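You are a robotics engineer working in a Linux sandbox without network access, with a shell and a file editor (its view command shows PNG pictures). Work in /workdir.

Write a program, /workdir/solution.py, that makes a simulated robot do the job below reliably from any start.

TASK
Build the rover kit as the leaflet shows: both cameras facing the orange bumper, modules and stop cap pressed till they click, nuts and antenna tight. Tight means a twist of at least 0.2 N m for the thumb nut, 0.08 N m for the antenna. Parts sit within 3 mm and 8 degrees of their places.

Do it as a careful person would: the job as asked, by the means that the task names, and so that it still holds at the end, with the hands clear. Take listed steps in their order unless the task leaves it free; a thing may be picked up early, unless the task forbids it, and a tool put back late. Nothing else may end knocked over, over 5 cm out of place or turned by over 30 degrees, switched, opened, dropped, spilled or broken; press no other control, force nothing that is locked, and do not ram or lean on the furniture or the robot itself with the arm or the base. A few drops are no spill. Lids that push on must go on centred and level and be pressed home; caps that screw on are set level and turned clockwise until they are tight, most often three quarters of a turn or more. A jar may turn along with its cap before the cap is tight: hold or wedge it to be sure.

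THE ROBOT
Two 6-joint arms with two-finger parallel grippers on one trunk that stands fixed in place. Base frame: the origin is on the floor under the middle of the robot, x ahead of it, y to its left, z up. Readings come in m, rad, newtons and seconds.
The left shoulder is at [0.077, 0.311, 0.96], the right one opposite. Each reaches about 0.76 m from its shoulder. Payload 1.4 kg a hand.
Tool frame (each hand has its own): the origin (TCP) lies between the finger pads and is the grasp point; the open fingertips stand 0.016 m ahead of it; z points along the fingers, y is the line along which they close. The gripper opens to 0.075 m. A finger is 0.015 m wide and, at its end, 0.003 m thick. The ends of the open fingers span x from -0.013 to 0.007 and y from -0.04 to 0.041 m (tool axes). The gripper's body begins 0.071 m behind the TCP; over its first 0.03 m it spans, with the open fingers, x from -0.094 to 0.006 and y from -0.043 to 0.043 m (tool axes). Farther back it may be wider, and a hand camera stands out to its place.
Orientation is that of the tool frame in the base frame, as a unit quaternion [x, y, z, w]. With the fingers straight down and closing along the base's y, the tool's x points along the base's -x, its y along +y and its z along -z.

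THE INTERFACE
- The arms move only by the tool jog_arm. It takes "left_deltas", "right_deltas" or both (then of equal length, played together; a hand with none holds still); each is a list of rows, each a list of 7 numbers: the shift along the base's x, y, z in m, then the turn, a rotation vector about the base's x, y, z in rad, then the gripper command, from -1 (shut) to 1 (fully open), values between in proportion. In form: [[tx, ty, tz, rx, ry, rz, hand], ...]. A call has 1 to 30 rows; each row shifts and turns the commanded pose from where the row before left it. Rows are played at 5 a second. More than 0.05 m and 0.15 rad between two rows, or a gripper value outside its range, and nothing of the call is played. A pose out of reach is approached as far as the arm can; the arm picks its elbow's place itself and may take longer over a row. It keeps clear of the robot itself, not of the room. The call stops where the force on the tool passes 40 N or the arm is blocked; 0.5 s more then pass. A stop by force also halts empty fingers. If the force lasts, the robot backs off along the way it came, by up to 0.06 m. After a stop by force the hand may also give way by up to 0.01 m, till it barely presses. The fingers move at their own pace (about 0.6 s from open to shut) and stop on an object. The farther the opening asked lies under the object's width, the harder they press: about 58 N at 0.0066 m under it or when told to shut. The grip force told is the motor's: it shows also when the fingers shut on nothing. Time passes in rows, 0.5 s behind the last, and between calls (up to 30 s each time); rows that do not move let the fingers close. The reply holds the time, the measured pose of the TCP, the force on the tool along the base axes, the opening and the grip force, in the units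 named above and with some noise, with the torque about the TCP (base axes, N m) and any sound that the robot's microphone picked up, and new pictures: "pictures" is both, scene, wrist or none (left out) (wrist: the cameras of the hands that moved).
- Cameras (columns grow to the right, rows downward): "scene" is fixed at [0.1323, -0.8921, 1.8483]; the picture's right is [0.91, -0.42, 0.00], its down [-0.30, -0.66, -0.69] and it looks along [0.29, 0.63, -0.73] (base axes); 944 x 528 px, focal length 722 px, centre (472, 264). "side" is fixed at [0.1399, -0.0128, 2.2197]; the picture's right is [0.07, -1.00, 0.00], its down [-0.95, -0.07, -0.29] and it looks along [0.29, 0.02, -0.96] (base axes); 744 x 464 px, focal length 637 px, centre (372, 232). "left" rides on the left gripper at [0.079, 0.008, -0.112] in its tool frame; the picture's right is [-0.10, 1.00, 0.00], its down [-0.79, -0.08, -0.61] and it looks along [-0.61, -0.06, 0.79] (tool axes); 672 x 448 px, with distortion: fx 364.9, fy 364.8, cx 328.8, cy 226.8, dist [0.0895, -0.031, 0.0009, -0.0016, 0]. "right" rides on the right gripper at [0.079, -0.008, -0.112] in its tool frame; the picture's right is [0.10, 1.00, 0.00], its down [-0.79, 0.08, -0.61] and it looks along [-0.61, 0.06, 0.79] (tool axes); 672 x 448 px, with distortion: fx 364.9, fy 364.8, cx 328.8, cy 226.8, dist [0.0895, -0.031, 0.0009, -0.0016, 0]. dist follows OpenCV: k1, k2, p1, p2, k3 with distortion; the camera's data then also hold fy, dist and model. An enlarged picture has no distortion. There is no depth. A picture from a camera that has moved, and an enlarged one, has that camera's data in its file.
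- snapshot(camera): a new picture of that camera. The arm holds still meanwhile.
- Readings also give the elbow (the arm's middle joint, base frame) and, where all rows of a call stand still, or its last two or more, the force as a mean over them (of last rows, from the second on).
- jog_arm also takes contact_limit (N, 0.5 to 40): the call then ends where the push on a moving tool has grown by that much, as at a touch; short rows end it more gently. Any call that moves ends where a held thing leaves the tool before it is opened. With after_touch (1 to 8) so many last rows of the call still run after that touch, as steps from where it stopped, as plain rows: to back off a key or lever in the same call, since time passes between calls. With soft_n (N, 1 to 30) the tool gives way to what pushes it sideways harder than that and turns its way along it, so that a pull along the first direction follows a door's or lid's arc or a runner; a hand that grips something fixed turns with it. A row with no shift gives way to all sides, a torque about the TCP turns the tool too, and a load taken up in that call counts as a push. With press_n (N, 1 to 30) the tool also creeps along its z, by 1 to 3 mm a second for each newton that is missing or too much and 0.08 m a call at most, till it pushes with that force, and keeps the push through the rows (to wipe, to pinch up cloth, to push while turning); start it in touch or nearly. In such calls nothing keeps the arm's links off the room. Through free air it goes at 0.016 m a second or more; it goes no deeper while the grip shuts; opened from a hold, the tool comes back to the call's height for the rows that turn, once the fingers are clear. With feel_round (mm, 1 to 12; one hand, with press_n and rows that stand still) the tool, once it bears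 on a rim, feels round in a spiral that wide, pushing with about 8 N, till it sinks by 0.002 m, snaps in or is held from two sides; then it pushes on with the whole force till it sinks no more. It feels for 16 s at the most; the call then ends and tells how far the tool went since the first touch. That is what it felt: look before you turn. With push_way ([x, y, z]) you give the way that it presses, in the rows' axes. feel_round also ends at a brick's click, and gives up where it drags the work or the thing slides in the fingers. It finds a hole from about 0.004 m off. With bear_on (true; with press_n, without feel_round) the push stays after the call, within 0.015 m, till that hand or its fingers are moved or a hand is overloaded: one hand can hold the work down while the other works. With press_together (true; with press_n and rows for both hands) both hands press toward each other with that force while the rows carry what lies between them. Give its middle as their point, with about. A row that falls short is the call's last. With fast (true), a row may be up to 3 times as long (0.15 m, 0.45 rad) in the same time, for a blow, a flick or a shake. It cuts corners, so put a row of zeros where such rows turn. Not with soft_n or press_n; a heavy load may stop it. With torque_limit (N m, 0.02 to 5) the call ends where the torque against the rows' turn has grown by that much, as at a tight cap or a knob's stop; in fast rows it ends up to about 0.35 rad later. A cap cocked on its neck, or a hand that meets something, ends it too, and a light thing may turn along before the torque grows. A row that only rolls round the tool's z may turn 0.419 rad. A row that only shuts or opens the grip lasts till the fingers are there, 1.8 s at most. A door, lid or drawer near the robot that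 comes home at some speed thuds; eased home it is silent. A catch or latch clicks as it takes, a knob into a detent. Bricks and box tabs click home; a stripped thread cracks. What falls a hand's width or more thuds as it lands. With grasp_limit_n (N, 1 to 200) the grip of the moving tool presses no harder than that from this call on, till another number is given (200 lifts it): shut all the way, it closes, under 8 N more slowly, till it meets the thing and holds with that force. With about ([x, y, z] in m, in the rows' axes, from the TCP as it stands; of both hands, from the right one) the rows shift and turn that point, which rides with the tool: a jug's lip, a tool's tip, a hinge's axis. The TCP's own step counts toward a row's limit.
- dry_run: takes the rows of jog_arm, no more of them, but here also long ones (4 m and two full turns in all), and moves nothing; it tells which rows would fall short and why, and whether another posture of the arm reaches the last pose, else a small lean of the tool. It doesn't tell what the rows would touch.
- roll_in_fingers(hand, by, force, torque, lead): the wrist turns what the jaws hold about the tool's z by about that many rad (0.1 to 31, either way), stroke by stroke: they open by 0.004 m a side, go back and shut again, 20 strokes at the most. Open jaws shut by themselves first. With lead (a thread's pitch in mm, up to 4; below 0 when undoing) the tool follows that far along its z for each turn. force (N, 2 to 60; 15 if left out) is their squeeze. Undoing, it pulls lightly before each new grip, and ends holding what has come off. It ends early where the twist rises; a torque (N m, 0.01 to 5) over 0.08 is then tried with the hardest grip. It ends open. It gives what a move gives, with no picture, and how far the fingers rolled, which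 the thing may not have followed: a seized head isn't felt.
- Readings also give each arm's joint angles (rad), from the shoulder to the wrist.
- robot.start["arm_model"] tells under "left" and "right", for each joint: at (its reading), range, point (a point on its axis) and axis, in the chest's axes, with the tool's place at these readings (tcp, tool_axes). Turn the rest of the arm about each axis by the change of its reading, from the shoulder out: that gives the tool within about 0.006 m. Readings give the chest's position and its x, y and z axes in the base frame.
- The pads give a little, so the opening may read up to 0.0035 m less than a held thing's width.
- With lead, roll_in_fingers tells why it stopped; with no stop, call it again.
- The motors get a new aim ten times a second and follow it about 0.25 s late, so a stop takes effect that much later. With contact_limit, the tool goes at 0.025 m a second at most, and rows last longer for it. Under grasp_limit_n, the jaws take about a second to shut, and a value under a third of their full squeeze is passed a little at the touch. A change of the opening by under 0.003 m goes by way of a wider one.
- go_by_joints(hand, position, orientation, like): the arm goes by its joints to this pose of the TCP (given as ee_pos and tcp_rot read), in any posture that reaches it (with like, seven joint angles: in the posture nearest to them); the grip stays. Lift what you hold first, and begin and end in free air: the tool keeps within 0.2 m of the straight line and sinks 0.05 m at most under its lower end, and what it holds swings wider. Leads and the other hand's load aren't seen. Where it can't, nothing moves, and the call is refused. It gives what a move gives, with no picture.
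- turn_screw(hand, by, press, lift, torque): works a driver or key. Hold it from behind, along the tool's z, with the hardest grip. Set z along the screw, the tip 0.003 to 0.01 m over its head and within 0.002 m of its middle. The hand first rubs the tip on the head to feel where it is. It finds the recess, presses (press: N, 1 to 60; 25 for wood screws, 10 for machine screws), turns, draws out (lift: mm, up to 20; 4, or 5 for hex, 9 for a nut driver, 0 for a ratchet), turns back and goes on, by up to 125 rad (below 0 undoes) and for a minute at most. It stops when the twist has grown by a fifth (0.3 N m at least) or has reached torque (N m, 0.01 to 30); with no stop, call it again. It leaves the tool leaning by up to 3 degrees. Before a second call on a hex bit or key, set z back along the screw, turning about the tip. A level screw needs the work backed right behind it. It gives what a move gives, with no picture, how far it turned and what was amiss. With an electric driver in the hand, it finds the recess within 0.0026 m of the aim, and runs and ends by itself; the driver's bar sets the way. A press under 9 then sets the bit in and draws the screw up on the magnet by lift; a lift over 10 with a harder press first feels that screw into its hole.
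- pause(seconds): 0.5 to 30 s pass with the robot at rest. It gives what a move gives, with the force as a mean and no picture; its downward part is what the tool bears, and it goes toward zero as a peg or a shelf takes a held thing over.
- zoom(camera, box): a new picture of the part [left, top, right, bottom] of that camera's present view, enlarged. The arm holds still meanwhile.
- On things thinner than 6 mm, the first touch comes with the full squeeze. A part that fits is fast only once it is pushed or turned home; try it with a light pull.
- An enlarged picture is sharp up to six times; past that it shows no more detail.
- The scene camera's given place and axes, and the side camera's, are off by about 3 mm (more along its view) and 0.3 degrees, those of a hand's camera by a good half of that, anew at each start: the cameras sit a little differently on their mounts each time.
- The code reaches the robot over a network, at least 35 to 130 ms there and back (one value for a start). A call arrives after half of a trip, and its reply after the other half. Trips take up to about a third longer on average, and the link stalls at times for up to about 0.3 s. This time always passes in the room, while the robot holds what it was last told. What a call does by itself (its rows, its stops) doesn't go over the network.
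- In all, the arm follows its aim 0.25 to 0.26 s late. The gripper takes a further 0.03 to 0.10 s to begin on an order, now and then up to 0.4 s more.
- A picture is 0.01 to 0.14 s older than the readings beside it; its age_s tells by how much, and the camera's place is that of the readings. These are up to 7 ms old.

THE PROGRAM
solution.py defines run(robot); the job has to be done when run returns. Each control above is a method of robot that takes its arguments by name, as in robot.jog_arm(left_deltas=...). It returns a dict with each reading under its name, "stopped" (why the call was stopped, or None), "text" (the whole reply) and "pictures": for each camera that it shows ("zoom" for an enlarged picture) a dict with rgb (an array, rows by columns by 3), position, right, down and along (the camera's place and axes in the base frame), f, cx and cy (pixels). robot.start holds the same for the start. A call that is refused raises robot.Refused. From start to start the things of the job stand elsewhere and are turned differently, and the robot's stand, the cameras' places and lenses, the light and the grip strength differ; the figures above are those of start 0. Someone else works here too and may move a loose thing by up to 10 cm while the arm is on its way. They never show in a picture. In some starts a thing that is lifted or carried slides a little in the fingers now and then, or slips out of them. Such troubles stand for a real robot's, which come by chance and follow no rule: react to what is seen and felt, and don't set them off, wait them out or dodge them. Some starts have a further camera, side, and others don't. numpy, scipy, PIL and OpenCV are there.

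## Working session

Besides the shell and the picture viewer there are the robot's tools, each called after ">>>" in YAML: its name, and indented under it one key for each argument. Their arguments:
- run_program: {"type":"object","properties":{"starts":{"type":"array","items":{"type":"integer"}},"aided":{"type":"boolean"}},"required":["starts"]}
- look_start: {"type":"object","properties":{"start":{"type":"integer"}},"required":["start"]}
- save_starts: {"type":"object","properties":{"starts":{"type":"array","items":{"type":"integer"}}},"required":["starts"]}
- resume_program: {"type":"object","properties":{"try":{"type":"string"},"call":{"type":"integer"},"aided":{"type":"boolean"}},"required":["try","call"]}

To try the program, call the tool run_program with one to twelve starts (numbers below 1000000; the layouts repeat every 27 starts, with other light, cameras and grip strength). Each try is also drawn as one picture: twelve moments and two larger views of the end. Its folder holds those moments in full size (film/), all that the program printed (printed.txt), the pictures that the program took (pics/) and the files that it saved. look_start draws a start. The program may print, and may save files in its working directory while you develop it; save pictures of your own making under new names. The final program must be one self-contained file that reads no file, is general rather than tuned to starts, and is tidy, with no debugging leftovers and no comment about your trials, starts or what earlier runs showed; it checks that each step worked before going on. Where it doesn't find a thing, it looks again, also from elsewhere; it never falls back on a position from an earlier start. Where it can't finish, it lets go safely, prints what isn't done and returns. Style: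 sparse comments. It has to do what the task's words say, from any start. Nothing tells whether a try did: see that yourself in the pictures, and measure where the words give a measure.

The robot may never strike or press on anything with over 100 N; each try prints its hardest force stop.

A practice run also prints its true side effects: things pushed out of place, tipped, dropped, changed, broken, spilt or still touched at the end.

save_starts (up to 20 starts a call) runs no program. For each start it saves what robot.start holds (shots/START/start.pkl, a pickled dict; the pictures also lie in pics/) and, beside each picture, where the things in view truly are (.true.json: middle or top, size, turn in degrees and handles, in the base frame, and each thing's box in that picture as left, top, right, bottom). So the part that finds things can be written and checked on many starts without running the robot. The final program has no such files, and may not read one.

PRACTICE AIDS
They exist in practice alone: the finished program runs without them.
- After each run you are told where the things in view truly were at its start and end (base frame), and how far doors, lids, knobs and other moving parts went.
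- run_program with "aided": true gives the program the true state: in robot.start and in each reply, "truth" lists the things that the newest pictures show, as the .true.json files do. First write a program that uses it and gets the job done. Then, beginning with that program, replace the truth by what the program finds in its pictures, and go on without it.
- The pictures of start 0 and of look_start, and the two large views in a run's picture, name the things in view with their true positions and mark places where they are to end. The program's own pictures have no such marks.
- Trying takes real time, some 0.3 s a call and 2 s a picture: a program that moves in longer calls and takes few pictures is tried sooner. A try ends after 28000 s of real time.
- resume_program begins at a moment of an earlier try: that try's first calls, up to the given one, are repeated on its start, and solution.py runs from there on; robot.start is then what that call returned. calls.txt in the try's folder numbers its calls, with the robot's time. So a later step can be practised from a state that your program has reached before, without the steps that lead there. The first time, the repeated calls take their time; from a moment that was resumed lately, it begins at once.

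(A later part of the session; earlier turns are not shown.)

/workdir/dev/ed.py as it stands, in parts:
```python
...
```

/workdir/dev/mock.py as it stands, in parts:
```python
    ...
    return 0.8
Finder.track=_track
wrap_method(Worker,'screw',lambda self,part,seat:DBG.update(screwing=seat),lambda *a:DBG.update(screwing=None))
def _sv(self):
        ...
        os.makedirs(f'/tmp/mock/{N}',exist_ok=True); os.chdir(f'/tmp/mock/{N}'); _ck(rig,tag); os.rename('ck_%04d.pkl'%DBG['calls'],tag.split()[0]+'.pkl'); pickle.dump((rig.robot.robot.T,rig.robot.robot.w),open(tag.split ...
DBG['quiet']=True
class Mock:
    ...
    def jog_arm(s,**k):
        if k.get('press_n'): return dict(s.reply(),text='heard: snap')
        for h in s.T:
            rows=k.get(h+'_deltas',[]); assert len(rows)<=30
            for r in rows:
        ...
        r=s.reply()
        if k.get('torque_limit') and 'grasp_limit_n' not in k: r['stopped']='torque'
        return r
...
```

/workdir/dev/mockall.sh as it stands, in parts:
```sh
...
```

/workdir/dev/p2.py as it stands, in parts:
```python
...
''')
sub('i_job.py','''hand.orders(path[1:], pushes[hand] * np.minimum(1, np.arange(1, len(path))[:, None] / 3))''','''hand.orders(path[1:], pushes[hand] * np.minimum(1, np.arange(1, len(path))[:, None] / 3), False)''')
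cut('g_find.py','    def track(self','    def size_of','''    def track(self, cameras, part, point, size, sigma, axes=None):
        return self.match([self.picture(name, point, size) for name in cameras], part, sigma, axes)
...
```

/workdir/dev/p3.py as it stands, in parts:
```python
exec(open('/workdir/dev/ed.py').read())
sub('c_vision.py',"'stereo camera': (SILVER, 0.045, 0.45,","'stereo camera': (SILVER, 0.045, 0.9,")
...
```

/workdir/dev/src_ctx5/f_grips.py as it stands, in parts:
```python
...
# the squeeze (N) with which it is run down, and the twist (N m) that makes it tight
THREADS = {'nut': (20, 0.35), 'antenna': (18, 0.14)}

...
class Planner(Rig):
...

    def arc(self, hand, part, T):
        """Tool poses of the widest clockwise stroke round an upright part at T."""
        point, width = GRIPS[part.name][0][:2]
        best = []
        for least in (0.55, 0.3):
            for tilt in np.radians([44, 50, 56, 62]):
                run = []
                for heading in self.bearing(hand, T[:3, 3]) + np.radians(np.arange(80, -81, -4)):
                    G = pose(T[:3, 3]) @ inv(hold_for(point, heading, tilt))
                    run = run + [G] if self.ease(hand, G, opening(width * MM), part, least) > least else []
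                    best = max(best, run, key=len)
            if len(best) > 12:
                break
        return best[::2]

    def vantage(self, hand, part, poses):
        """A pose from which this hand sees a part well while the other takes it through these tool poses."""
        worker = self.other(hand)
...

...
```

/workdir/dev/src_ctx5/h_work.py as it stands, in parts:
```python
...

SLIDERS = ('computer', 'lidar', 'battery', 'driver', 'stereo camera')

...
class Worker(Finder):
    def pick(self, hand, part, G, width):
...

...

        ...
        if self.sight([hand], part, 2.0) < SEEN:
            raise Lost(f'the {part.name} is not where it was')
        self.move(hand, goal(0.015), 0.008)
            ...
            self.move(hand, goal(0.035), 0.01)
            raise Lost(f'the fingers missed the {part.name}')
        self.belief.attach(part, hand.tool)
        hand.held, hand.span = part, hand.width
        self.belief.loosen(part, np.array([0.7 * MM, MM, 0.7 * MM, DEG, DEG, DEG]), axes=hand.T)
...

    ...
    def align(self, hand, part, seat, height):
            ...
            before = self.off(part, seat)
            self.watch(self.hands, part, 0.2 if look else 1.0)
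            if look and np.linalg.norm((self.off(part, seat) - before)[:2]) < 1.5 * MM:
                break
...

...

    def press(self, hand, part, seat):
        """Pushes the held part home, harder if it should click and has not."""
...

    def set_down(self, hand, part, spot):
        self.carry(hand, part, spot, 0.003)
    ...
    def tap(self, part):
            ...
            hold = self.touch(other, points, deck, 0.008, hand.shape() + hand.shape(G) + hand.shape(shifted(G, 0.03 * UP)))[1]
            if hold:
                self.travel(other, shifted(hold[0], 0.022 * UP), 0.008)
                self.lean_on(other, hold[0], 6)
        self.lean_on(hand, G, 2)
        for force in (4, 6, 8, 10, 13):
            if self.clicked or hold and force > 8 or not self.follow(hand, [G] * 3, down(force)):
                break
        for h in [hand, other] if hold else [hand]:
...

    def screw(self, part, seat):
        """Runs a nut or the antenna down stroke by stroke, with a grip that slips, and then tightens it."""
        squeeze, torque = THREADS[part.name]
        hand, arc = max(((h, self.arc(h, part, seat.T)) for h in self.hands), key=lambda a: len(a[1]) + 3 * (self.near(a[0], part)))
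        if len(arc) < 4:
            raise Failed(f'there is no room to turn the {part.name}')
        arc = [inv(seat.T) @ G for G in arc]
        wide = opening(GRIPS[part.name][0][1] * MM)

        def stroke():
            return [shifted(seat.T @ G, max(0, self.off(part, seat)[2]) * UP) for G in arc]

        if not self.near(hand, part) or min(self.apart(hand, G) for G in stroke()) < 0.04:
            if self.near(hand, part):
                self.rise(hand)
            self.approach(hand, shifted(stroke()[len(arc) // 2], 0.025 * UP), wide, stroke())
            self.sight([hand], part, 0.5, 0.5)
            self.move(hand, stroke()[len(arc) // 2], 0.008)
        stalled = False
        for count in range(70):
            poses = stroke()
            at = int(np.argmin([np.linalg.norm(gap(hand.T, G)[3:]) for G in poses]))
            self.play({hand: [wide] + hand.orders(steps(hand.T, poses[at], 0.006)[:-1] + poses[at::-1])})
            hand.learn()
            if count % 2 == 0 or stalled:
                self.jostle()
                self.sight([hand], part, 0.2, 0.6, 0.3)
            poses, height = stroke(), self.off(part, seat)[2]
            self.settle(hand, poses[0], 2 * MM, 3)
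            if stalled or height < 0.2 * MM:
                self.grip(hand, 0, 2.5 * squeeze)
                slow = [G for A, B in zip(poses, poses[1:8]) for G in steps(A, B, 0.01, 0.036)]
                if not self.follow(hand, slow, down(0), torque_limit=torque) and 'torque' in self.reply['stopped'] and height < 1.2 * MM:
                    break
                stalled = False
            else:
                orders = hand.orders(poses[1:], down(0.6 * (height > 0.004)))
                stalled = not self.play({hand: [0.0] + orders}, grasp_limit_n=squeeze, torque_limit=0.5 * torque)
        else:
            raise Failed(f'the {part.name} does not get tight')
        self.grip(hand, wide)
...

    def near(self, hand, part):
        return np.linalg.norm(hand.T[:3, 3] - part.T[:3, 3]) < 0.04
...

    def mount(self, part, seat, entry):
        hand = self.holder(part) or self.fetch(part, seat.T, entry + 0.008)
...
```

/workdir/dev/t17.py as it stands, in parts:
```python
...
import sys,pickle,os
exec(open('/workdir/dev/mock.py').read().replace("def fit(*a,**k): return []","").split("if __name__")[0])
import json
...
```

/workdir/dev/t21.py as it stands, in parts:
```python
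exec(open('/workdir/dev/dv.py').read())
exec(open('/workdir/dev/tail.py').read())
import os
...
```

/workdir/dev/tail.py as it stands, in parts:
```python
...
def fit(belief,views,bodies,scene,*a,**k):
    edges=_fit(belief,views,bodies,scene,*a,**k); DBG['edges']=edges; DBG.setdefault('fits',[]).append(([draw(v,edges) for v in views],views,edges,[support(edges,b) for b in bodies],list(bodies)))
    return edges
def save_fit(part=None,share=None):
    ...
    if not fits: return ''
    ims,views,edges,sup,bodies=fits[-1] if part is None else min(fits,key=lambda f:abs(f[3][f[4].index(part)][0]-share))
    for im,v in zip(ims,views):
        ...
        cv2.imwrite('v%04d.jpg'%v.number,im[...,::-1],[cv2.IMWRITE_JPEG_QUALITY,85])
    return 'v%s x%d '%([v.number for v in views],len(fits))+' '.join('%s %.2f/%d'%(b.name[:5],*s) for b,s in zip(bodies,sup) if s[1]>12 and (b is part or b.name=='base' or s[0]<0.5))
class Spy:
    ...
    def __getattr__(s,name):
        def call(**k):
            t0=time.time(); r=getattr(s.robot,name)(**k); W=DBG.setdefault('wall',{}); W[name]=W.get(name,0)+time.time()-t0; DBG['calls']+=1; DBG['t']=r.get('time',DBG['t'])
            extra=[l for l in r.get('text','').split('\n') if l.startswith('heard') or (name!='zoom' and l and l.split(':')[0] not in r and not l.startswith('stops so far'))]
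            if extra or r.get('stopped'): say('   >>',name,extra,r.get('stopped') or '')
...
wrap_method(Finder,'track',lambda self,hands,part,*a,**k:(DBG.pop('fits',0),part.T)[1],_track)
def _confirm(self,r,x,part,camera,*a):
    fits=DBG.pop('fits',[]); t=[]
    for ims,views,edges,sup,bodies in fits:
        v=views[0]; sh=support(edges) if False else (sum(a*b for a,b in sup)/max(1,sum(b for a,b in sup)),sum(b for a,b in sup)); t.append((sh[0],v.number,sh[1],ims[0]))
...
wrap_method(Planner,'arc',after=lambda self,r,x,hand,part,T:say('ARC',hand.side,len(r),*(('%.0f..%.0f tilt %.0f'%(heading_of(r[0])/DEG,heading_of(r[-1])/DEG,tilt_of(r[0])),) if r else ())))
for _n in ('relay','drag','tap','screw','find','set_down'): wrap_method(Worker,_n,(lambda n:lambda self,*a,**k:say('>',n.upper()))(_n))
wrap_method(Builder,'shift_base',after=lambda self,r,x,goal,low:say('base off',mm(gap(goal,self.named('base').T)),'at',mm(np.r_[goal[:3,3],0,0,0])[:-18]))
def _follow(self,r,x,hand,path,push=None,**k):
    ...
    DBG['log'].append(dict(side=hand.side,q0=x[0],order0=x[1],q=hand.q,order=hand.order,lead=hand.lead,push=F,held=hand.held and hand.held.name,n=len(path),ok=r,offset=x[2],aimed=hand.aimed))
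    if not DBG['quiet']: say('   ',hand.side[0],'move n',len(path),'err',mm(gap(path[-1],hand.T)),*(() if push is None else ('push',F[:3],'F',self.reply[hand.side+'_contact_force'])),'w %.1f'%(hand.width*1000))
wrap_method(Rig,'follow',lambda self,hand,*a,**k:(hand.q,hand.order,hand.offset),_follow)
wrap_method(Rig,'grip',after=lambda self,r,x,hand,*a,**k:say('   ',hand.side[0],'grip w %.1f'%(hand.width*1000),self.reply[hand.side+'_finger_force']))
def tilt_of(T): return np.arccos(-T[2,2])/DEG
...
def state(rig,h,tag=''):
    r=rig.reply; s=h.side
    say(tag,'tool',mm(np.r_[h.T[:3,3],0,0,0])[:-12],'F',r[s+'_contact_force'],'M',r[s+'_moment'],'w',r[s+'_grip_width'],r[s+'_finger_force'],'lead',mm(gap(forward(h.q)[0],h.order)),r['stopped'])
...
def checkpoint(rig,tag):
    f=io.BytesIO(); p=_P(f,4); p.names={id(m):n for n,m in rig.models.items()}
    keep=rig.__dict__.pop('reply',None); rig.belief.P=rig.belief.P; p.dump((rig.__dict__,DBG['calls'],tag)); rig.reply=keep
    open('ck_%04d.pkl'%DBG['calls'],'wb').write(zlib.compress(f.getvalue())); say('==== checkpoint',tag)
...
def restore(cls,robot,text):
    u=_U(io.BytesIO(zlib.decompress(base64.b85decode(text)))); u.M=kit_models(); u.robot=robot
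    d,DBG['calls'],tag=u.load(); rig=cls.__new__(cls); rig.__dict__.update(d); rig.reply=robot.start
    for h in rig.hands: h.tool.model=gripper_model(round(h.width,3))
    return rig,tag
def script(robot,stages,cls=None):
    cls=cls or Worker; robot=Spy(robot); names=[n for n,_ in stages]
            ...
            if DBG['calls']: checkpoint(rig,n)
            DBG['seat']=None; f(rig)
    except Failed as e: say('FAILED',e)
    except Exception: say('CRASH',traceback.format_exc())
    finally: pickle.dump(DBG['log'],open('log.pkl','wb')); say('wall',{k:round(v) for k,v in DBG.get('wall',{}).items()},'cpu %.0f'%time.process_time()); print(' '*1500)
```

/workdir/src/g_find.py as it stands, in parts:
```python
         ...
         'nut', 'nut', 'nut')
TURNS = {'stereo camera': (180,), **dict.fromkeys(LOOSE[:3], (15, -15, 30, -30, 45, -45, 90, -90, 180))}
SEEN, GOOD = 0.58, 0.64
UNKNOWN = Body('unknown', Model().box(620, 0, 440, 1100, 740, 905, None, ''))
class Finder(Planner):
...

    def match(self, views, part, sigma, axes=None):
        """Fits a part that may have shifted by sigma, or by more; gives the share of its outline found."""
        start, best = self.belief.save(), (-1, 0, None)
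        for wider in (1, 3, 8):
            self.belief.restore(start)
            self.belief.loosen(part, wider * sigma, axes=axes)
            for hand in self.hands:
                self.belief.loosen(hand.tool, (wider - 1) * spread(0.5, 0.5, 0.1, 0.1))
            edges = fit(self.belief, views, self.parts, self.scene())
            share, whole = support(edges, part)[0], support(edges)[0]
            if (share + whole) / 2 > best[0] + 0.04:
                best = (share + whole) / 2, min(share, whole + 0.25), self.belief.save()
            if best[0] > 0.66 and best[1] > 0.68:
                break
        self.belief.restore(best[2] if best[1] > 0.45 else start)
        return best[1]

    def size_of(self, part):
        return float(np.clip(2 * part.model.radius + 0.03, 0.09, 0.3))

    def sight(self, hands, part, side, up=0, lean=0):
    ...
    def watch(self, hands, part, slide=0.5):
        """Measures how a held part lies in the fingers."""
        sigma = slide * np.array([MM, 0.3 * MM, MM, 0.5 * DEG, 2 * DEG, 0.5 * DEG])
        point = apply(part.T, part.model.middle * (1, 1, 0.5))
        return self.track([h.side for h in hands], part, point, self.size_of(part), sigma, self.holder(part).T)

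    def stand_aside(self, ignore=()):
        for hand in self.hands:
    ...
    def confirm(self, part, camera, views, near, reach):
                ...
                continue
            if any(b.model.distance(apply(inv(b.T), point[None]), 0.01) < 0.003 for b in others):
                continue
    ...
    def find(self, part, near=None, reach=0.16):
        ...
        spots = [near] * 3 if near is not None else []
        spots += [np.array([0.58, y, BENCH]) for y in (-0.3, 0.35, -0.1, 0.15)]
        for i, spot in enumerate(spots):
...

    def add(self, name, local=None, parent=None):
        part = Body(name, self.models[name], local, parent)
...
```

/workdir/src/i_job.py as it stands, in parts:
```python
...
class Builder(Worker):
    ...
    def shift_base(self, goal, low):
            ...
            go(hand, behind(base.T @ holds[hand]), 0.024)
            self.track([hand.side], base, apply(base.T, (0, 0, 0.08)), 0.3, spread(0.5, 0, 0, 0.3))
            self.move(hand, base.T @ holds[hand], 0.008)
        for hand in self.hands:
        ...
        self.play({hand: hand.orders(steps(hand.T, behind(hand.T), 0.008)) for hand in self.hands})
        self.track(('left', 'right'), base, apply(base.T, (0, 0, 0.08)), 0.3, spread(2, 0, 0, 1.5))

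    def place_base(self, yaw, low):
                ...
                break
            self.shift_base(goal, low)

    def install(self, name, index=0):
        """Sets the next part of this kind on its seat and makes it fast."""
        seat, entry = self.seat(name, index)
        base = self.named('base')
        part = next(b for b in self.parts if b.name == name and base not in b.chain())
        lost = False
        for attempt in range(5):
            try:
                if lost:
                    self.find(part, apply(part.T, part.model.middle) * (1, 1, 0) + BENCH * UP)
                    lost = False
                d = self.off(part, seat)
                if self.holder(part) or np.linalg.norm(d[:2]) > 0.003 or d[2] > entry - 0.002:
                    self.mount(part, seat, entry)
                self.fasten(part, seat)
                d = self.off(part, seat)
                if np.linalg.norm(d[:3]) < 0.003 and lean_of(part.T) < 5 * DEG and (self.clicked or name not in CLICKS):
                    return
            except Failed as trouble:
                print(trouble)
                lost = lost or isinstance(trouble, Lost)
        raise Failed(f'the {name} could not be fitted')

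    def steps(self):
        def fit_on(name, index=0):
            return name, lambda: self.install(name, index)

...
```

```bash
cd /workdir; cat > dev/p4.py <<'EOF'
exec(open('/workdir/dev/ed.py').read())
# ---- finding
cut('g_find.py','    def match(self','    def size_of','''    def match(self, views, part, sigma, axes=None):
        """Fits a part that may have shifted by sigma, or by more; gives the share of its outline found."""
        start = self.belief.save()
        best = -1, 0, start
        for wider, onward in ((1, False), (3, False), (8, False), (1, True)):
            self.belief.restore(best[2] if onward else start)
            self.belief.loosen(part, wider * sigma, axes=axes)
            for hand in self.hands:
                self.belief.loosen(hand.tool, (wider - 1) * spread(0.5, 0.5, 0.1, 0.1))
            edges = fit(self.belief, views, self.parts, self.scene())
            share, whole = support(edges, part)[0], support(edges)[0]
            twins = [b for b in self.parts if b.name == part.name and np.linalg.norm(gap(b.T, part.T)[:3]) < 0.01]
            if (share + whole) / 2 > best[0] + 0.04 and len(twins) == 1:
                best = (share + whole) / 2, min(share, whole + 0.25), self.belief.save()
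            if best[0] > 0.66 and best[1] > 0.66:
                break
        self.belief.restore(best[2] if best[1] > DIM else start)
        return best[1]

''')
sub('g_find.py',"SEEN, GOOD = 0.58, 0.64","DIM, SEEN, GOOD = 0.45, 0.58, 0.64")
sub('g_find.py',"TURNS = {'stereo camera': (180,),","TURNS = {'stereo camera': (180,), 'driver': (45, -45, 90),")
sub('g_find.py',"< 0.003 for b in others):","< 0.003 for b in others + [SURROUNDINGS]):")
sub('g_find.py',"        spots += [np.array([0.58, y, BENCH]) for y in (-0.3, 0.35, -0.1, 0.15)]",
"        spots += [np.array([x, y, BENCH]) for x, y in ((0.5, -0.27), (0.5, 0.35), (0.65, -0.33), (0.65, 0.38), (0.55, -0.1), (0.55, 0.15))]")
sub('g_find.py','''    def add(self, name,''','''    def review(self):
        """Finds again whatever is no longer where it stood on the bench."""
        views = self.tiles()
        for part in [b for b in self.parts if b.name in LOOSE and b.parent is None]:
            start, point = self.belief.save(), apply(part.T, part.model.middle)
            self.belief.loosen(part, spread(1, 0, 0, 0.5))
            share, count = support(fit(self.belief, views, [b for b in self.parts if part in b.chain()], self.scene()))
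            self.belief.restore(start)
            if count > 40 and share < DIM:
                self.confirm(part, 'scene', views, point, 0.16)

    def spot(self, part, places, hand=None):
        """Looks for a part at these places (parent, pose on it), with the scene camera or from a hand."""
        for parent, local in places:
            point = apply(local if parent is None else parent.T @ local, part.model.middle)
            if hand is None or self.overlook(hand, point, 15, 0.26):
                start = self.belief.save()
                part.parent, part.local = parent, local
                self.belief.loosen(part, spread(0.5, 0.5, 0.3, 0.3), keep=0)
                sigma = spread(1.5, 2, 1, 0 if part.name in ROUND else 1.5)
                if self.track([hand.side if hand else 'scene'], part, point, self.size_of(part), sigma) > SEEN:
                    return True
                self.belief.restore(start)
        return False

    def recover(self, part, places):
        """Finds a lost part: where it was last thought to be, at these places, or else on the bench."""
        self.stand_aside()
        self.review()
        places, point = [(part.parent, part.local), *places], apply(part.T, part.model.middle)
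        if not any(self.spot(part, places, hand) for hand in (None, self.left if point[1] > 0 else self.right)):
            self.find(part, point * (1, 1, 0) + BENCH * UP)

    def add(self, name,''')
sub('g_find.py','''    def stand_aside(self, ignore=()):''','''    def stand_aside(self):''')
sub('g_find.py','''        return self.track([h.side for h in hands], part, point, self.size_of(part), sigma, self.holder(part).T)
''','''        share = self.track([h.side for h in hands], part, point, self.size_of(part), sigma, self.holder(part).T)
        return share > DIM or slide < 3 and self.watch(hands, part, 3)
''')
sub('g_find.py','''        """Measures how a held part lies in the fingers."""''','''        """Measures how a held part lies in the fingers; gives whether it was seen."""''')
# ---- working
sub('h_work.py',"SLIDERS = ('computer', 'lidar', 'battery', 'driver', 'stereo camera')","SLIDERS = ('computer', 'lidar', 'battery', 'driver')")
s=open('/workdir/src/h_work.py').read()
s=s.replace("raise Lost(f'the {part.name} is not where it was')","raise Lost(part)").replace("raise Lost(f'the fingers missed the {part.name}')","raise Lost(part, 'was missed by the fingers')")
open('/workdir/src/h_work.py','w').write(s)
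sub('h_work.py','''        self.belief.attach(part, hand.tool)
''','''        self.home = part.parent, part.local
        self.belief.attach(part, hand.tool)
''')
sub('h_work.py','''            self.watch(self.hands, part, 0.2 if look else 1.0)
''','''            if not self.watch(self.hands, part, 0.2 if look else 1.0):
                raise Failed(f'the {part.name} is not to be made out in the fingers')
''')
cut('h_work.py','    def press(self','    def set_down','''    def lower(self, hand, part, seat):
        """Takes the held part down the posts in stages, and eases it where it binds."""
        for _ in range(12):
            height = self.off(part, seat)[2] - 0.02
            if height < 0.004:
                break
            goal = self.over(part, seat, height)
            self.follow(hand, steps(hand.T, goal, 0.007) + [goal], down(0))
            if self.off(part, seat)[2] > height + 0.007:
                self.relax(hand)
                self.watch(self.hands, part, 1.0)
                self.wiggle(hand, self.over(part, seat, self.off(part, seat)[2] - 0.003), 2.0, 1.5)

    def press(self, hand, part, seat):
        """Pushes the held part home, harder if it should click and has not."""
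        goal = self.over(part, seat, 0)
        path = steps(hand.T, goal, 0.007)
        self.follow(hand, path + [goal] * 2, np.array([down(0)] * len(path) + [down(1), down(2)]))
        for force in (3.5, 6):
            if part.name in CLICKS and not self.clicked and (force < 4 or part.name != 'stereo camera'):
                self.follow(hand, [goal] * 3, down(force))
        self.jostle()

''')
cut('h_work.py','    def screw(self','    def near(self','''    def screw(self, part, seat):
        """Runs a nut or the antenna down stroke by stroke, with a grip that slips, and then tightens it."""
        squeeze, torque = THREADS[part.name]
        hand, arc = max(((h, self.arc(h, part, seat.T)) for h in self.hands), key=lambda a: len(a[1]) + 3 * self.near(a[0], part))
        if len(arc) < 4:
            raise Failed(f'there is no room to turn the {part.name}')
        arc = [inv(seat.T) @ G for G in arc]
        width = GRIPS[part.name][0][1] * MM
        wide = opening(width)

        def height():
            return self.off(part, seat)[2]

        def stroke():
            return [shifted(seat.T @ G, max(0, height()) * UP) for G in arc]

        def look():
            self.jostle()
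            for up in (0.6, 2):
                if self.sight([hand], part, 0.05, up, 0.05) > DIM + 0.05:
                    return
            self.rise(hand)
            raise Lost(part)

        self.belief.know(part, pose(seat.local[:3, 3] + height() * UP, turn(yaw_of(part.local) * UP)), spread(0.25, 50, 0.4, 50))
        if not self.near(hand, part) or min(self.apart(hand, G) for G in stroke()) < 0.04:
            if self.near(hand, part):
                self.rise(hand)
            self.approach(hand, shifted(stroke()[len(arc) // 2], 0.025 * UP), wide, stroke())
            look()
            self.move(hand, stroke()[len(arc) // 2], 0.008)
        stalled, stops = False, 0
        for count in range(90):
            poses = stroke()
            at = int(np.argmin([np.linalg.norm(gap(hand.T, G)[3:]) for G in poses]))
            self.play({hand: [wide] + hand.orders(steps(hand.T, poses[at], 0.006)[:-1] + poses[at::-1])})
            hand.learn()
            if count % 2 == 0 or stalled:
                look()
            poses = stroke()
            self.settle(hand, poses[0], 2 * MM, 3)
            if stalled or height() < 0.2 * MM:
                self.grip(hand, 0, 2.5 * squeeze)
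                start, firm = hand.T, abs(hand.width - width) < 0.004
                slow = [G for A, B in zip(poses, poses[1:8]) for G in steps(A, B, 0.01, 0.036)]
                stalled = not self.follow(hand, slow, down(0), torque_limit=torque) and 'torque' in self.stop
                tight = stalled and firm and height() < SEATED[part.name] and (not stops or abs(gap(start, hand.T)[5]) < 22 * DEG)
                stops = stops + 1 if tight else 0
                if stops == 2:
                    break
            else:
                orders = hand.orders(poses[1:], down(0.6 * (height() > 0.004)))
                stalled = not self.play({hand: [0.0] + orders}, grasp_limit_n=squeeze, torque_limit=0.4 * torque)
        self.grip(hand, wide)
        self.rise(hand)
        if stops < 2:
            raise Failed(f'the {part.name} does not get tight')

''')
cut('h_work.py','    def mount(self',None,'''    def started(self, part, seat, entry):
        d = self.off(part, seat)
        return np.linalg.norm(d[:2]) < 0.004 and d[2] < entry - 0.002

    def mount(self, part, seat, entry):
        hand = self.holder(part) or self.fetch(part, seat.T, entry + 0.008)
        self.clicked = False
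        if not self.started(part, seat, entry):
            self.carry(hand, part, seat, entry)
            self.enter(hand, part, seat, entry)
        if part.name not in THREADS:
            self.lower(hand, part, seat)
            self.press(hand, part, seat)
        self.release(hand, seat.parent)
        if part.name not in THREADS:
            self.rise(hand)
        if self.sight(self.hands, part, 1, 1.5, 1) < DIM:
            self.rise(hand)
            raise Lost(part)

    def fasten(self, part, seat):
        if part.name in THREADS:
            self.screw(part, seat)
        elif part.name in CLICKS and not self.clicked:
            self.tap(part)
''')
sub('h_work.py','''            if hold:
                self.travel(other, shifted(hold[0], 0.022 * UP), 0.008)
                self.lean_on(other, hold[0], 6)
''','''            try:
                if hold:
                    self.travel(other, shifted(hold[0], 0.022 * UP), 0.008)
                    self.lean_on(other, hold[0], 6)
            except NoWay:
                hold = None
''')
sub('f_grips.py',"THREADS = {'nut': (20, 0.35), 'antenna': (18, 0.14)}","THREADS = {'nut': (20, 0.42), 'antenna': (18, 0.15)}\nSEATED = {'nut': 1.2 * MM, 'antenna': 4.5 * MM}")
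cut('f_grips.py','    def arc(self','    def vantage','''    def arc(self, hand, part, T):
        """Tool poses of the widest clockwise stroke round an upright part at T, if possible with the elbow well bent."""
        point, width = GRIPS[part.name][0][:2]
        best = []
        for least, elbow in ((0.55, -48), (0.4, -54), (0.3, -64)):
            for tilt in np.radians([44, 50, 56, 62, 68]):
                run = []
                for heading in self.bearing(hand, T[:3, 3]) + np.radians(np.arange(80, -81, -4)):
                    G = pose(T[:3, 3]) @ inv(hold_for(point, heading, tilt))
                    free = hand.joints(G)[0][2] > elbow * DEG and self.ease(hand, G, opening(width * MM), part, least) > least
                    run = run + [G] if free else []
                    best = max(best, run, key=len)
            if len(best) > 11:
                break
        return best[::2]

''')
cut('i_job.py','    def install(self','    def steps(self','''    def install(self, name, index=0):
        """Sets the next part of this kind on its seat and makes it fast."""
        seat, entry = self.seat(name, index)
        base = self.named('base')
        part = next(b for b in self.parts if b.name == name and base not in b.chain())
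        self.home, self.clicked, lost = (part.parent, part.local), False, False
        for _ in range(6):
            try:
                if lost:
                    self.recover(part, [(seat.parent, shifted(seat.local, 0.002 * UP)), self.home])
                    lost = False
                fast = name in CLICKS or name in THREADS
                if self.holder(part) or not (self.started(part, seat, entry) if fast else self.seated(part, seat)):
                    self.mount(part, seat, entry)
                if self.started(part, seat, entry):
                    self.fasten(part, seat)
                if self.seated(part, seat) and (self.clicked or name not in CLICKS):
                    return
            except Failed as trouble:
                print(trouble)
                lost = lost or isinstance(trouble, Lost)
        raise Failed(f'the {name} could not be fitted')

    def seated(self, part, seat):
        d = self.off(part, seat)
        square = lean_of(part.T) < 5 * DEG and (part.name in ROUND or abs(d[5]) < 6 * DEG)
        return square and np.linalg.norm(d[:2]) < 0.003 and d[2] < SEATED.get(part.name, 2.5 * MM)

''')
sub('i_job.py',"self.place_base(-52, 110)","self.place_base(-38, 110)")
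sub('i_job.py','''            self.track([hand.side], base, apply(base.T, (0, 0, 0.08)), 0.3, spread(0.5, 0, 0, 0.3))
''','''            if self.track([hand.side], base, apply(base.T, (0, 0, 0.08)), 0.3, spread(0.5, 0, 0, 0.3)) < DIM:
                raise Lost(base)
''')
sub('i_job.py','''        self.track(('left', 'right'), base, apply(base.T, (0, 0, 0.08)), 0.3, spread(2, 0, 0, 1.5))
''','''        if self.track(('left', 'right'), base, apply(base.T, (0, 0, 0.08)), 0.3, spread(2, 0, 0, 1.5)) < DIM:
            raise Lost(base)
''')
sub('i_job.py','''            self.shift_base(goal, low)
''','''            try:
                self.shift_base(goal, low)
            except Lost:
                self.recover(base, [])
''')
EOF
python3 dev/p4.py; grep -n "class Lost" -A8 src/e_rig.py; sed -n 1,60p runs/019_start4/printed.txt >/dev/null; sed -n '/checkpoint 8/,$p' runs/019_start4/printed.txt | cut -c1-200
```

```text
11:class Lost(Failed):
12-    """A part is not where it was thought to be."""
13-
14-    def __init__(self, part, how='is not where it was'):
15-        super().__init__(f'the {part.name} {how}')
16-        self.part = part
17-
18-
19-TABLE = Body('bench', Model().box(700, 0, 630, 2400, 680, 740, None, ''))
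203/311 ==== checkpoint 8 stereo camera
203/311 PLAN stereo camera 0.41 right tilt 40 head 101 1.4s
205/317   track v[205] x1 base 0.58/189 stere 0.81/94 | moved 0.2 0.6 0.0 0.0 0.0 -0.1
206/320     r move n 3 err -0.9 0.4 0.2 0.2 0.2 -0.1 w 37.6
207/321     r move n 3 err -1.4 0.3 -0.4 0.2 0.4 -0.1 w 37.6
208/322     r grip w 23.6 53.0
209/323     r move n 4 err 1.1 -0.9 -0.0 -0.1 -0.4 -0.0 w 23.6
213/333   track v[212, 213] x1 base 0.72/274 stere 0.75/291 | moved -5.9 -4.7 -6.7 -0.3 0.8 0.3 | off -5.4 -5.9 18.9 -0.2 0.9 0.5
214/336     r move n 2 err 1.7 1.1 2.4 0.3 -0.3 0.0 w 23.6
216/336   track v[215, 216] x1 base 0.73/343 stere 0.78/289 | moved -0.2 -0.3 1.3 -0.1 -0.1 0.0 | off 1.5 0.8 16.7 0.2 -0.4 0.1
217/338     r move n 2 err -1.0 -0.7 -2.1 -0.3 0.4 0.2 w 23.6
218/339     r move n 1 err 0.4 0.5 3.2 0.1 -0.1 0.2 w 23.6
219/342     r move n 16 err -1.0 -1.6 -4.1 -0.6 0.2 0.0 push [ 0.   0.  -1.4] F [-4.5, -2.4, -1.1] w 23.6
220/344     r move n 3 err -1.0 -0.4 -0.1 0.0 0.1 -0.2 push [ 0  0 -2] F [-9.5, -5.9, -0.7] w 23.6
221/345     r move n 3 err -1.1 -0.9 -4.3 -0.4 0.3 0.0 push [ 0.   0.  -3.5] F [-10.5, -3.2, 1.8] w 23.6
222/346     r move n 2 err 0.3 1.1 2.0 0.4 -0.1 0.0 push [ 0.   0.  -0.4] F [3.3, 2.3, 1.8] w 23.6
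223/347     r grip w 32.5 0.0
224/348     r move n 4 err -0.6 -0.6 -6.2 -0.3 0.5 -0.0 w 32.5
226/348   track v[225, 226] x2 base 0.70/349 stere 0.77/319 | moved 1.2 1.8 5.3 0.4 -0.6 0.1 | off 0.1 0.3 1.2 0.0 -0.3 0.2
226/348 > TAP
no clear way for the arm
227/356 > TAP
no clear way for the arm
228/360 > TAP
no clear way for the arm
229/363 > TAP
no clear way for the arm
230/366 > TAP
no clear way for the arm
231/370 FAILED the stereo camera could not be fitted
231/370 wall {'jog_arm': 383, 'zoom': 169} cpu 128
                                                                                                                                                                                                        
```

```bash
cd /workdir; cat > dev/p5.py <<'EOF'
exec(open('/workdir/dev/ed.py').read())
sub('e_rig.py',"""        super().__init__(f'the {part.name} {how}')
        self.part = part
""","""        super().__init__(f'the {part.name} {how}')
""")
s=open('/workdir/dev/tail.py').read()
s=s.replace("self.reply[hand.side+'_contact_force']","DBG['reply'][hand.side+'_contact_force'],'M',DBG['reply'][hand.side+'_moment']").replace("self.reply[hand.side+'_finger_force']","DBG['reply'][hand.side+'_finger_force']").replace("r=rig.reply;","r=DBG['reply'];")
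s=s.replace("            extra=[l for l","            if name!='zoom': DBG['reply']=r\n            extra=[l for l")
s=s.replace("keep=rig.__dict__.pop('reply',None); rig.belief.P=rig.belief.P; p.dump((rig.__dict__,DBG['calls'],tag)); rig.reply=keep","p.dump((rig.__dict__,DBG['calls'],tag))").replace("; rig.reply=robot.start","")
s=s.replace("""            DBG['seat']=None; f(rig)
""","""            DBG['seat']=None
            if time.time()-T0>GUARD and n[0].isdigit(): say('TIME GUARD'); continue
            try: f(rig)
            except Failed as e:
                if not n[0].isdigit() or int(n.split()[0])<15 or any(h.held for h in rig.hands): raise
                say('FAILED (going on)',e)
""").replace("def script(robot","T0=time.time(); GUARD=5400\ndef script(robot")
s=s.replace("for _n in ('relay','drag','tap','screw','find','set_down')","for _n in ('relay','drag','tap','screw','find','set_down','recover','review')")
s=s.replace("def _confirm(","wrap_method(Finder,'spot',after=lambda self,r,x,part,places,hand=None:say('  spot',part.name,hand and hand.side,r))\ndef _confirm(")
s=s.replace("[support(edges,b) for b in bodies],list(bodies)))","[support(edges,b) for b in bodies],list(bodies),support(edges)[0]))")
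s=s.replace("ims,views,edges,sup,bodies=fits[-1] if part is None else min(fits,key=lambda f:abs(f[3][f[4].index(part)][0]-share))","ims,views,edges,sup,bodies,whole=fits[-1] if part is None else min(fits,key=lambda f:abs(min(f[3][f[4].index(part)][0],f[5]+0.25)-share))")
s=s.replace("for ims,views,edges,sup,bodies in","for ims,views,edges,sup,bodies,whole in").replace("'v%s x%d '%([v.number for v in views],len(fits))","'v%s x%d all %.2f '%([v.number for v in views],len(fits),whole)")
open('/workdir/dev/tail.py','w').write(s)
s=open('/workdir/dev/mock.py').read()
s=s.replace("Finder.track=_track","Finder.track=_track\nFinder.review=lambda self:0")
s=s.replace("if k.get('torque_limit') and 'grasp_limit_n' not in k: r['stopped']='torque'","")
s=s.replace("        for h in s.T:\n            rows=k.get","        if k.get('torque_limit') and 'grasp_limit_n' not in k: return dict(s.reply(),stopped='torque')\n        for h in s.T:\n            rows=k.get")
s=s.replace("DBG['quiet']=True","wrap_method(Worker,'lean_on',lambda self,hand,G,force:force==2 and setattr(self,'clicked',True))\nDBG['quiet']=True")
open('/workdir/dev/mock.py','w').write(s)
EOF
python3 dev/p5.py; (TAP=1 timeout 550 dev/mockall.sh 4 10); for s in 4 10; do cut -c1-160 /tmp/mock_$s.txt | grep -v track | tr '\n' ';' | sed 's/==== /\n/g'; done
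```

```text
2/6 
1 base;18/27 base off -0.0 0.0 0.0 0.0 0.0 -0.0 at 605.0 40.0;18/27 
2 driver;18/27 PLAN driver 1.00 left tilt 44 head 4 0.2s;24/34     l grip w 50.0 0;43/49     l grip w 59.0 0;47/51 > TAP;54/58 
3 battery;54/58 PLAN battery 1.00 left tilt 44 head -12 0.1s;60/65     l grip w 70.0 0;76/76     l grip w 75.0 0;80/78 
4 short spacer;80/78 PLAN short spacer 0.69 left tilt 55 head -14 1.0s;86/84     l grip w 18.0 0;108/104     l grip w 36.0 0;112/106 
5 short spacer;112/106 PLAN short spacer 0.81 left tilt 44 head -19 1.4s;118/112     l grip w 18.0 0;140/131     l grip w 36.0 0;144/133 
6 short spacer;144/133 PLAN short spacer 0.81 left tilt 44 head -25 1.2s;150/139     l grip w 18.0 0;171/155     l grip w 36.0 0;175/157 
7 plywood deck;175/157 PLAN plywood deck 0.33 left tilt 52 head -0 0.5s;181/163     l grip w 3.0 0;200/178     l grip w 8.0 0;204/179 
8 stereo camera;204/179 PLAN stereo camera 0.28 right tilt 44 head 101 1.3s;210/185     r grip w 24.0 0;229/203     r grip w 37.0 0;233/204 > TAP;235/210     route left 0.018 None 4.1s;235/210     route left 0.01 3 5.2s;247/229 
9 turn of the base;264/252 base off -0.7 1.4 0.0 0.0 0.0 0.5 at 605.0 40.0;264/252 
10 computer;264/252 PLAN computer 0.10 0.9s;264/252 > DRAG;274/266 PLAN computer 0.83 left tilt 36 head -68 0.7s;280/275     l grip w 50.0 0;297/289     l grip w 68.0 0;301/291 
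11 long spacer;301/291 PLAN long spacer 0.81 left tilt 44 head -30 0.4s;307/299     l grip w 18.0 0;327/316     l grip w 36.0 0;331/318 
12 long spacer;331/318 PLAN long spacer 0.74 right tilt 52 head 14 0.9s;337/324     r grip w 18.0 0;357/342     r grip w 36.0 0;361/344 
13 long spacer;361/344 PLAN long spacer 0.81 left tilt 44 head -38 1.5s;368/356     l grip w 18.0 0;388/374     l grip w 36.0 0;392/376 
14 top deck;392/376 PLAN top deck 1.00 right tilt 44 head 5 0.2s;398/383     r grip w 28.0 0;415/396     r grip w 37.0 0;419/398 
15 nut;419/398 
checkpoint 15 nut;419/398 PLAN nut 0.10 0.7s;419/398 > RELAY;425/405     r grip w 26.0 0;426/407 > SET_DOWN;435/418     r grip w 35.0 0;436/419 PLAN nut 1.00 left tilt 44 head -26 0.1s;443/429     l grip w 26.0 0;459/440     l grip w 44.0 0;462/441 > SCREW;462/441 ARC left 10 18..-54 tilt 50;462/441 ARC right 0;467/445     l grip w 26.0 0;468/445    >> jog_arm [] torque;472/448     l grip w 26.0 0;473/448    >> jog_arm [] torque;474/448     l grip w 40.0 0;475/450 
16 nut;475/450 
checkpoint 16 nut;475/450 PLAN nut 0.92 right tilt 52 head -7 0.2s;481/456     r grip w 26.0 0;497/471     r grip w 44.0 0;500/472 > SCREW;500/472 ARC left 4 19..-5 tilt 68;500/472 ARC right 11 73..-7 tilt 68;505/477     r grip w 26.0 0;506/477    >> jog_arm [] torque;510/479     r grip w 26.0 0;511/479    >> jog_arm [] torque;512/480     r grip w 40.0 0;513/481 
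17 nut;513/481 
checkpoint 17 nut;513/481 PLAN nut 1.00 right tilt 44 head -4 0.1s;519/489     r grip w 26.0 0;535/504     r grip w 44.0 0;538/504 > SCREW;538/504 ARC left 19 46..-98 tilt 50;538/504 ARC right 16 98..-22 tilt 68;547/518     l grip w 26.0 0;548/518    >> jog_arm [] torque;552/520     l grip w 26.0 0;553/520    >> jog_arm [] torque;554/520     l grip w 40.0 0;555/522 
18 stop cap;555/522 
checkpoint 18 stop cap;555/522 PLAN stop cap 0.92 right tilt 52 head 6 0.3s;561/527     r grip w 30.0 0;582/552     r grip w 39.0 0;586/554 > TAP;593/561 
19 lidar;593/561 
checkpoint 19 lidar;593/561 PLAN lidar 0.92 right tilt 52 head -4 0.7s;599/569     r grip w 54.0 0;618/586     r grip w 67.0 0;622/587 > TAP;630/598 
20 antenna;630/598 
checkpoint 20 antenna;630/598 PLAN antenna 0.92 left tilt 52 head -42 0.4s;637/610     l grip w 16.0 0;639/614     route left 0.018 4 4.7s;653/624     l grip w 34.0 0;656/624 > SCREW;656/624 ARC left 10 13..-59 tilt 56;656/624 ARC right 4 58..34 tilt 62;666/636     l grip w 16.0 0;667/636    >> jog_arm [] torque;671/638     l grip w 16.0 0;672/638    >> jog_arm [] torque;673/639     l grip w 30.0 0;674/640 
21 mast;674/640 
checkpoint 21 mast;674/640 PLAN mast 1.00 left tilt 44 head -88 0.2s;680/649     l grip w 14.0 0;699/667     l grip w 39.0 0;703/668 > TAP;703/668     route left 0.018 None 2.3s;703/668     route left 0.01 None 1.9s;710/677 
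finish;712/684 
end;712/684 wall {'jog_arm': 1, 'pause': 0, 'zoom': 0} cpu 173;                                                                                                                                                                ;sim 683.4999999999999 calls 513 pics 199 cpu 172.9242022037506;2/6 
1 base;18/27 base off -0.0 -0.0 0.0 0.0 0.0 0.0 at 611.0 40.0;18/27 
2 driver;18/27 PLAN driver 1.00 left tilt 44 head -3 0.2s;24/34     l grip w 50.0 0;43/51     l grip w 59.0 0;47/53 > TAP;54/60 
3 battery;54/60 PLAN battery 1.00 left tilt 44 head -29 0.2s;60/67     l grip w 70.0 0;76/78     l grip w 75.0 0;80/80 
4 short spacer;80/80 PLAN short spacer 0.66 left tilt 58 head -14 0.6s;86/86     l grip w 18.0 0;108/106     l grip w 36.0 0;112/108 
5 short spacer;112/108 PLAN short spacer 0.81 left tilt 44 head -20 1.5s;118/114     l grip w 18.0 0;140/133     l grip w 36.0 0;144/135 
6 short spacer;144/135 PLAN short spacer 0.81 left tilt 44 head -25 0.8s;150/141     l grip w 18.0 0;171/157     l grip w 36.0 0;175/159 
7 plywood deck;175/159 PLAN plywood deck 0.33 left tilt 52 head -7 0.4s;181/165     l grip w 3.0 0;200/180     l grip w 8.0 0;204/182 
8 stereo camera;204/182 PLAN stereo camera 0.10 1.1s;204/182 > RELAY;the stereo camera is out of reach;204/182 PLAN stereo camera 0.10 0.6s;204/182 > RELAY;the stereo camera is out of reach;204/182 PLAN stereo camera 0.10 0.6s;204/182 > RELAY;the stereo camera is out of reach;204/182 PLAN stereo camera 0.10 0.8s;204/182 > RELAY;the stereo camera is out of reach;204/182 PLAN stereo camera 0.10 1.1s;204/182 > RELAY;the stereo camera is out of reach;204/182 PLAN stereo camera 0.10 0.9s;204/182 > RELAY;the stereo camera is out of reach;204/182 FAILED the stereo camera could not be fitted;204/182 wall {'jog_arm': 0, 'pause': 0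, 'zoom': 0} cpu 439;                                                                                                                                                                ;sim 182.10000000000005 calls 145 pics 59 cpu 443.12824153900146;
```

```bash
cd /workdir; cat > /tmp/a.py <<'EOF'
exec(open('/workdir/dev/t21.py').read().split("if __name__")[0])
rig,st=loadck('/workdir/runs/019_start10/ck_0190.pkl',10)
np.set_printoptions(precision=2)
for b in rig.parts: print(b.name,(b.T[:3,3]*1000).round(),round(yaw_of(b.T)/DEG))
p=rig.named('stereo camera')
for hand in rig.hands:
  for point,w,h in GRIPS[p.name]:
    row=[]
    for t in (8,16,24,28,32,36,40,44,52,58,66):
        G=p.T@inv(hold_for(point,h*DEG,t*DEG))
        wide=opening(w*MM)
        self_=clearance([Body('gripper', gripper_model(round(wide, 3)), G)], [p])
        row.append('%d:%.2f/%.2f%s'%(t,hand.joints(G)[1]/0.35,min(rig.ease(hand,shifted(G,z*UP),wide,p,-9) for z in (0,0.025)),'!' if self_<MM else ''))
    print(hand.side,point,h,' '.join(row))
EOF
OMP_NUM_THREADS=1 python3 /tmp/a.py; python3 - <<'EOF'
import json,numpy as np
W=json.load(open('/workdir/dev/worlds.json'))
for k,w in W.items():
    for n,T in w:
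        if n=='stereo camera': T=np.array(T); print(k,(T[:2,3]*1000).round(),round(np.degrees(np.arctan2(T[1,0],T[0,0]))),end=' | ')
EOF
```

```text
base [612.  37. 740.] -100
plywood deck [612.  38. 826.] -99
top deck [ 693. -185.  756.] -98
rack [474.  43. 740.] -84
short spacer [689.  24. 789.] -60
short spacer [578. -33. 790.] -109
short spacer [603. 113. 789.] -114
long spacer [472.  68. 748.] -84
long spacer [477.  23. 748.] -84
long spacer [482. -21. 748.] -84
antenna [487. -66. 748.] -84
mast [ 492. -118.  748.] -84
computer [659. 435. 740.] -86
battery [578.  44. 789.] -100
driver [641.  32. 790.] -100
stereo camera [ 465. -251.  740.] -61
lidar [ 785. -352.  740.] -90
stop cap [ 537. -236.  740.] -90
nut [ 535. -303.  740.] -90
nut [ 551. -352.  740.] -90
nut [ 444. -344.  740.] -90
bars [680. 275. 740.] -97
bars [ 693. -185.  740.] -98
left (0, 0, 6) 0 8:-0.29/-0.29 16:-0.29/-0.29 24:-0.29/-0.29 28:-0.29/-0.29 32:-0.29/-0.29 36:-0.29/-0.29 40:-0.29/-0.29 44:-0.29/-0.29 52:0.80/0.80 58:1.60/-2.36 66:2.02/-10.19
left (0, 0, 6) 180 8:-2.67/-2.67 16:-2.70/-2.70 24:-2.73/-2.73 28:-2.75/-2.75 32:-2.77/-2.77 36:-2.79/-2.79 40:-2.81/-2.81 44:-2.83/-2.83 52:-2.87/-2.87 58:-2.90/-2.90 66:-2.95/-11.62
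left (-15, 0, 6) 0 8:-0.29/-0.29 16:-0.29/-0.29 24:-0.29/-0.29 28:-0.29/-0.29 32:-0.29/-0.29 36:-0.29/-0.29 40:-0.29/-0.29 44:-0.29/-0.29 52:1.46/1.00 58:2.02/-2.36 66:2.03/-7.70
left (-15, 0, 6) 180 8:-2.66/-2.66 16:-2.69/-2.69 24:-2.72/-2.72 28:-2.74/-2.74 32:-2.76/-2.76 36:-2.78/-2.78 40:-2.80/-2.80 44:-2.82/-2.82 52:-2.87/-2.87 58:-2.90/-2.90 66:-2.95/-11.62
left (15, 0, 6) 0 8:-0.29/-0.29 16:-0.29/-0.29 24:-0.29/-0.29 28:-0.29/-0.29 32:-0.29/-0.29 36:-0.29/-0.29 40:-0.29/-0.29 44:-0.29/-0.29 52:-0.29/-0.29 58:1.01/-2.36 66:1.77/-11.63
left (15, 0, 6) 180 8:-2.68/-2.68 16:-2.71/-2.71 24:-2.74/-2.74 28:-2.75/-2.75 32:-2.77/-2.77 36:-2.79/-2.79 40:-2.81/-2.81 44:-2.83/-2.83 52:-2.87/-2.87 58:-2.91/-2.91 66:-2.95/-11.62
right (0, 0, 6) 0 8:2.35/1.00 16:2.58/1.00 24:2.47/1.00 28:2.40/1.00 32:2.33/1.00 36:2.27/1.00 40:2.20/1.00 44:2.07/1.00 52:1.65/1.00 58:1.34/-2.36 66:0.93/-10.19
right (0, 0, 6) 180 8:0.32/0.32 16:0.11/0.11 24:-0.12/-0.12 28:-0.25/-0.25 32:-0.38/-0.38 36:-0.52/-0.52 40:-0.67/-0.67 44:-0.83/-0.83 52:-1.18/-1.18 58:-1.47/-2.35 66:-1.92/-11.62
right (-15, 0, 6) 0 8:2.39/1.00 16:2.50/1.00 24:2.36/1.00 28:2.28/1.00 32:2.21/1.00 36:2.14/1.00 40:2.06/1.00 44:1.98/1.00 52:1.64/1.00 58:1.33/-2.36 66:0.93/-7.70
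right (-15, 0, 6) 180 8:0.42/0.42 16:0.21/0.21 24:-0.02/-0.02 28:-0.15/-0.15 32:-0.28/-0.28 36:-0.42/-0.42 40:-0.58/-0.58 44:-0.74/-0.74 52:-1.10/-1.10 58:-1.40/-2.35 66:-1.83/-11.62
right (15, 0, 6) 0 8:2.31/1.00 16:2.57/1.00 24:2.57/1.00 28:2.51/1.00 32:2.45/1.00 36:2.39/1.00 40:2.29/1.00 44:2.09/1.00 52:1.67/1.00 58:1.36/-2.36 66:0.94/-11.63
right (15, 0, 6) 180 8:0.21/0.21 16:0.01/0.01 24:-0.22/-0.22 28:-0.34/-0.34 32:-0.47/-0.47 36:-0.61/-0.61 40:-0.76/-0.76 44:-0.92/-0.92 52:-1.26/-1.26 58:-1.55/-2.35 66:-1.97/-11.62
0 [ 451. -230.] -113 | 1 [ 442. -217.] -96 | 2 [ 470. -253.] -85 | 3 [ 442. -197.] -85 | 4 [ 442. -261.] -79 | 5 [ 443. -212.] -101 | 6 [ 447. -234.] -90 | 7 [ 473. -207.] -105 | 8 [ 472. -177.] -76 | 9 [ 474. -239.] -82 | 10 [ 465. -253.] -62 | 11 [ 535. -152.] -87 | 12 [ 438. -250.] -96 | 13 [ 471. -226.] -95 | 14 [ 452. -250.] -64 | 15 [ 474. -200.] -82 | 16 [ 433. -254.] -91 | 
```

```bash
cd /workdir; cat > /tmp/a.py <<'EOF'
exec(open('/workdir/dev/t21.py').read().split("if __name__")[0])
rig,st=loadck('/workdir/runs/019_start10/ck_0190.pkl',10)
np.set_printoptions(precision=2)
p=rig.named('stereo camera'); base=rig.named('base'); seat,entry=rig.seat('stereo camera',0)
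for yaw in (-102,-70,-38):
 base.local=flat(0.615,0.04,BENCH,yaw*DEG); print(yaw)
 for hand in rig.hands:
  for point,w,h in GRIPS[p.name]:
    row=[]
    for t in (24,28,32,36,40,44,48,52,55):
        e=rig.stance(hand,p,hold_for(point,h*DEG,t*DEG),seat.T,entry+0.008,0.027,-9)[0]
        row.append(e)
    if max(row)>0: print('  ',hand.side,point,h,np.array(row))
W=json.load(open('/workdir/dev/worlds.json'))
for k,w in W.items():
    for n in ('stereo camera','rack','top deck','lidar','stop cap'):
        T=[np.array(T) for m,T in w if m==n]
        rig.named(n).local=T[0] if T else flat(2,0,0)
    nuts=[np.array(T) for m,T in w if m=='nut']
    for i in range(3): rig.named('nut',i).local=nuts[i] if i<len(nuts) else flat(2,0,0)
    out=[]
    for yaw in (-102,-38):
        base.local=flat(rig.named('rack').T[0,3]+0.138,0.04,BENCH,yaw*DEG)
        e,h,G,_=rig.plan(p,seat.T,entry+0.008)
        out.append('%.2f %s'%(e,'%s tilt %.0f head %.0f'%(h.side,tilt_of(G),heading_of(G)/DEG) if h else '-'))
    print(k,(p.T[:2,3]*1000).round(),round(yaw_of(p.T)/DEG),out)
EOF
OMP_NUM_THREADS=1 python3 /tmp/a.py
```

```text
-102
   right (0, 0, 6) 180 [-0.29 -0.29 -0.29 -0.29 -0.19  1.    0.37 -1.25 -1.99]
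   right (-15, 0, 6) 180 [-0.29 -0.29 -0.29 -0.29 -0.29  0.42  1.    0.38 -0.59]
   right (15, 0, 6) 180 [-0.29 -0.29 -0.29 -0.29  0.49 -0.28 -1.82 -2.14 -3.28]
-70
   left (0, 0, 6) 0 [-0.29 -0.29  0.32  1.    1.    0.96  0.3  -1.27 -1.79]
   left (-15, 0, 6) 0 [-0.29 -0.29  0.98  1.    0.47 -0.34 -1.79 -1.79 -1.75]
   left (15, 0, 6) 0 [-0.29 -0.29 -0.29  0.63  1.    1.    1.    0.67  0.38]
-38
   left (0, 0, 6) 0 [-0.29 -0.29 -0.29  0.9   1.    0.96  0.3  -1.27 -1.79]
   left (-15, 0, 6) 0 [-0.29 -0.29  0.69  1.    0.47 -0.34 -1.79 -1.79 -1.75]
   left (15, 0, 6) 0 [-0.29 -0.29 -0.29 -0.29  1.    1.    1.    0.67  0.38]
0 [ 451. -230.] -113 ['1.00 right tilt 44 head 67', '0.10 -']
1 [ 442. -217.] -96 ['1.00 right tilt 44 head 84', '0.10 -']
2 [ 470. -253.] -85 ['0.65 right tilt 44 head 95', '0.10 -']
3 [ 442. -197.] -85 ['1.00 right tilt 44 head 95', '0.96 left tilt 44 head -85']
4 [ 442. -261.] -79 ['0.17 right tilt 44 head 101', '0.10 -']
5 [ 443. -212.] -101 ['1.00 right tilt 44 head 79', '0.10 -']
6 [ 447. -234.] -90 ['1.00 right tilt 44 head 90', '0.10 -']
7 [ 473. -207.] -105 ['1.00 right tilt 44 head 75', '0.10 -']
8 [ 472. -177.] -76 ['0.61 right tilt 44 head 104', '0.49 left tilt 44 head -76']
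9 [ 474. -239.] -82 ['0.37 right tilt 48 head 98', '0.10 -']
10 [ 465. -253.] -62 ['0.10 -', '0.17 left tilt 55 head -62']
11 [ 535. -152.] -87 ['0.10 -', '0.10 -']
12 [ 438. -250.] -96 ['1.00 right tilt 44 head 84', '0.10 -']
13 [ 471. -226.] -95 ['1.00 right tilt 44 head 85', '0.10 -']
14 [ 452. -250.] -64 ['0.10 -', '0.25 left tilt 48 head -64']
15 [ 474. -200.] -82 ['0.94 right tilt 44 head 98', '0.10 -']
16 [ 433. -254.] -91 ['0.96 right tilt 44 head 89', '0.10 -']
```

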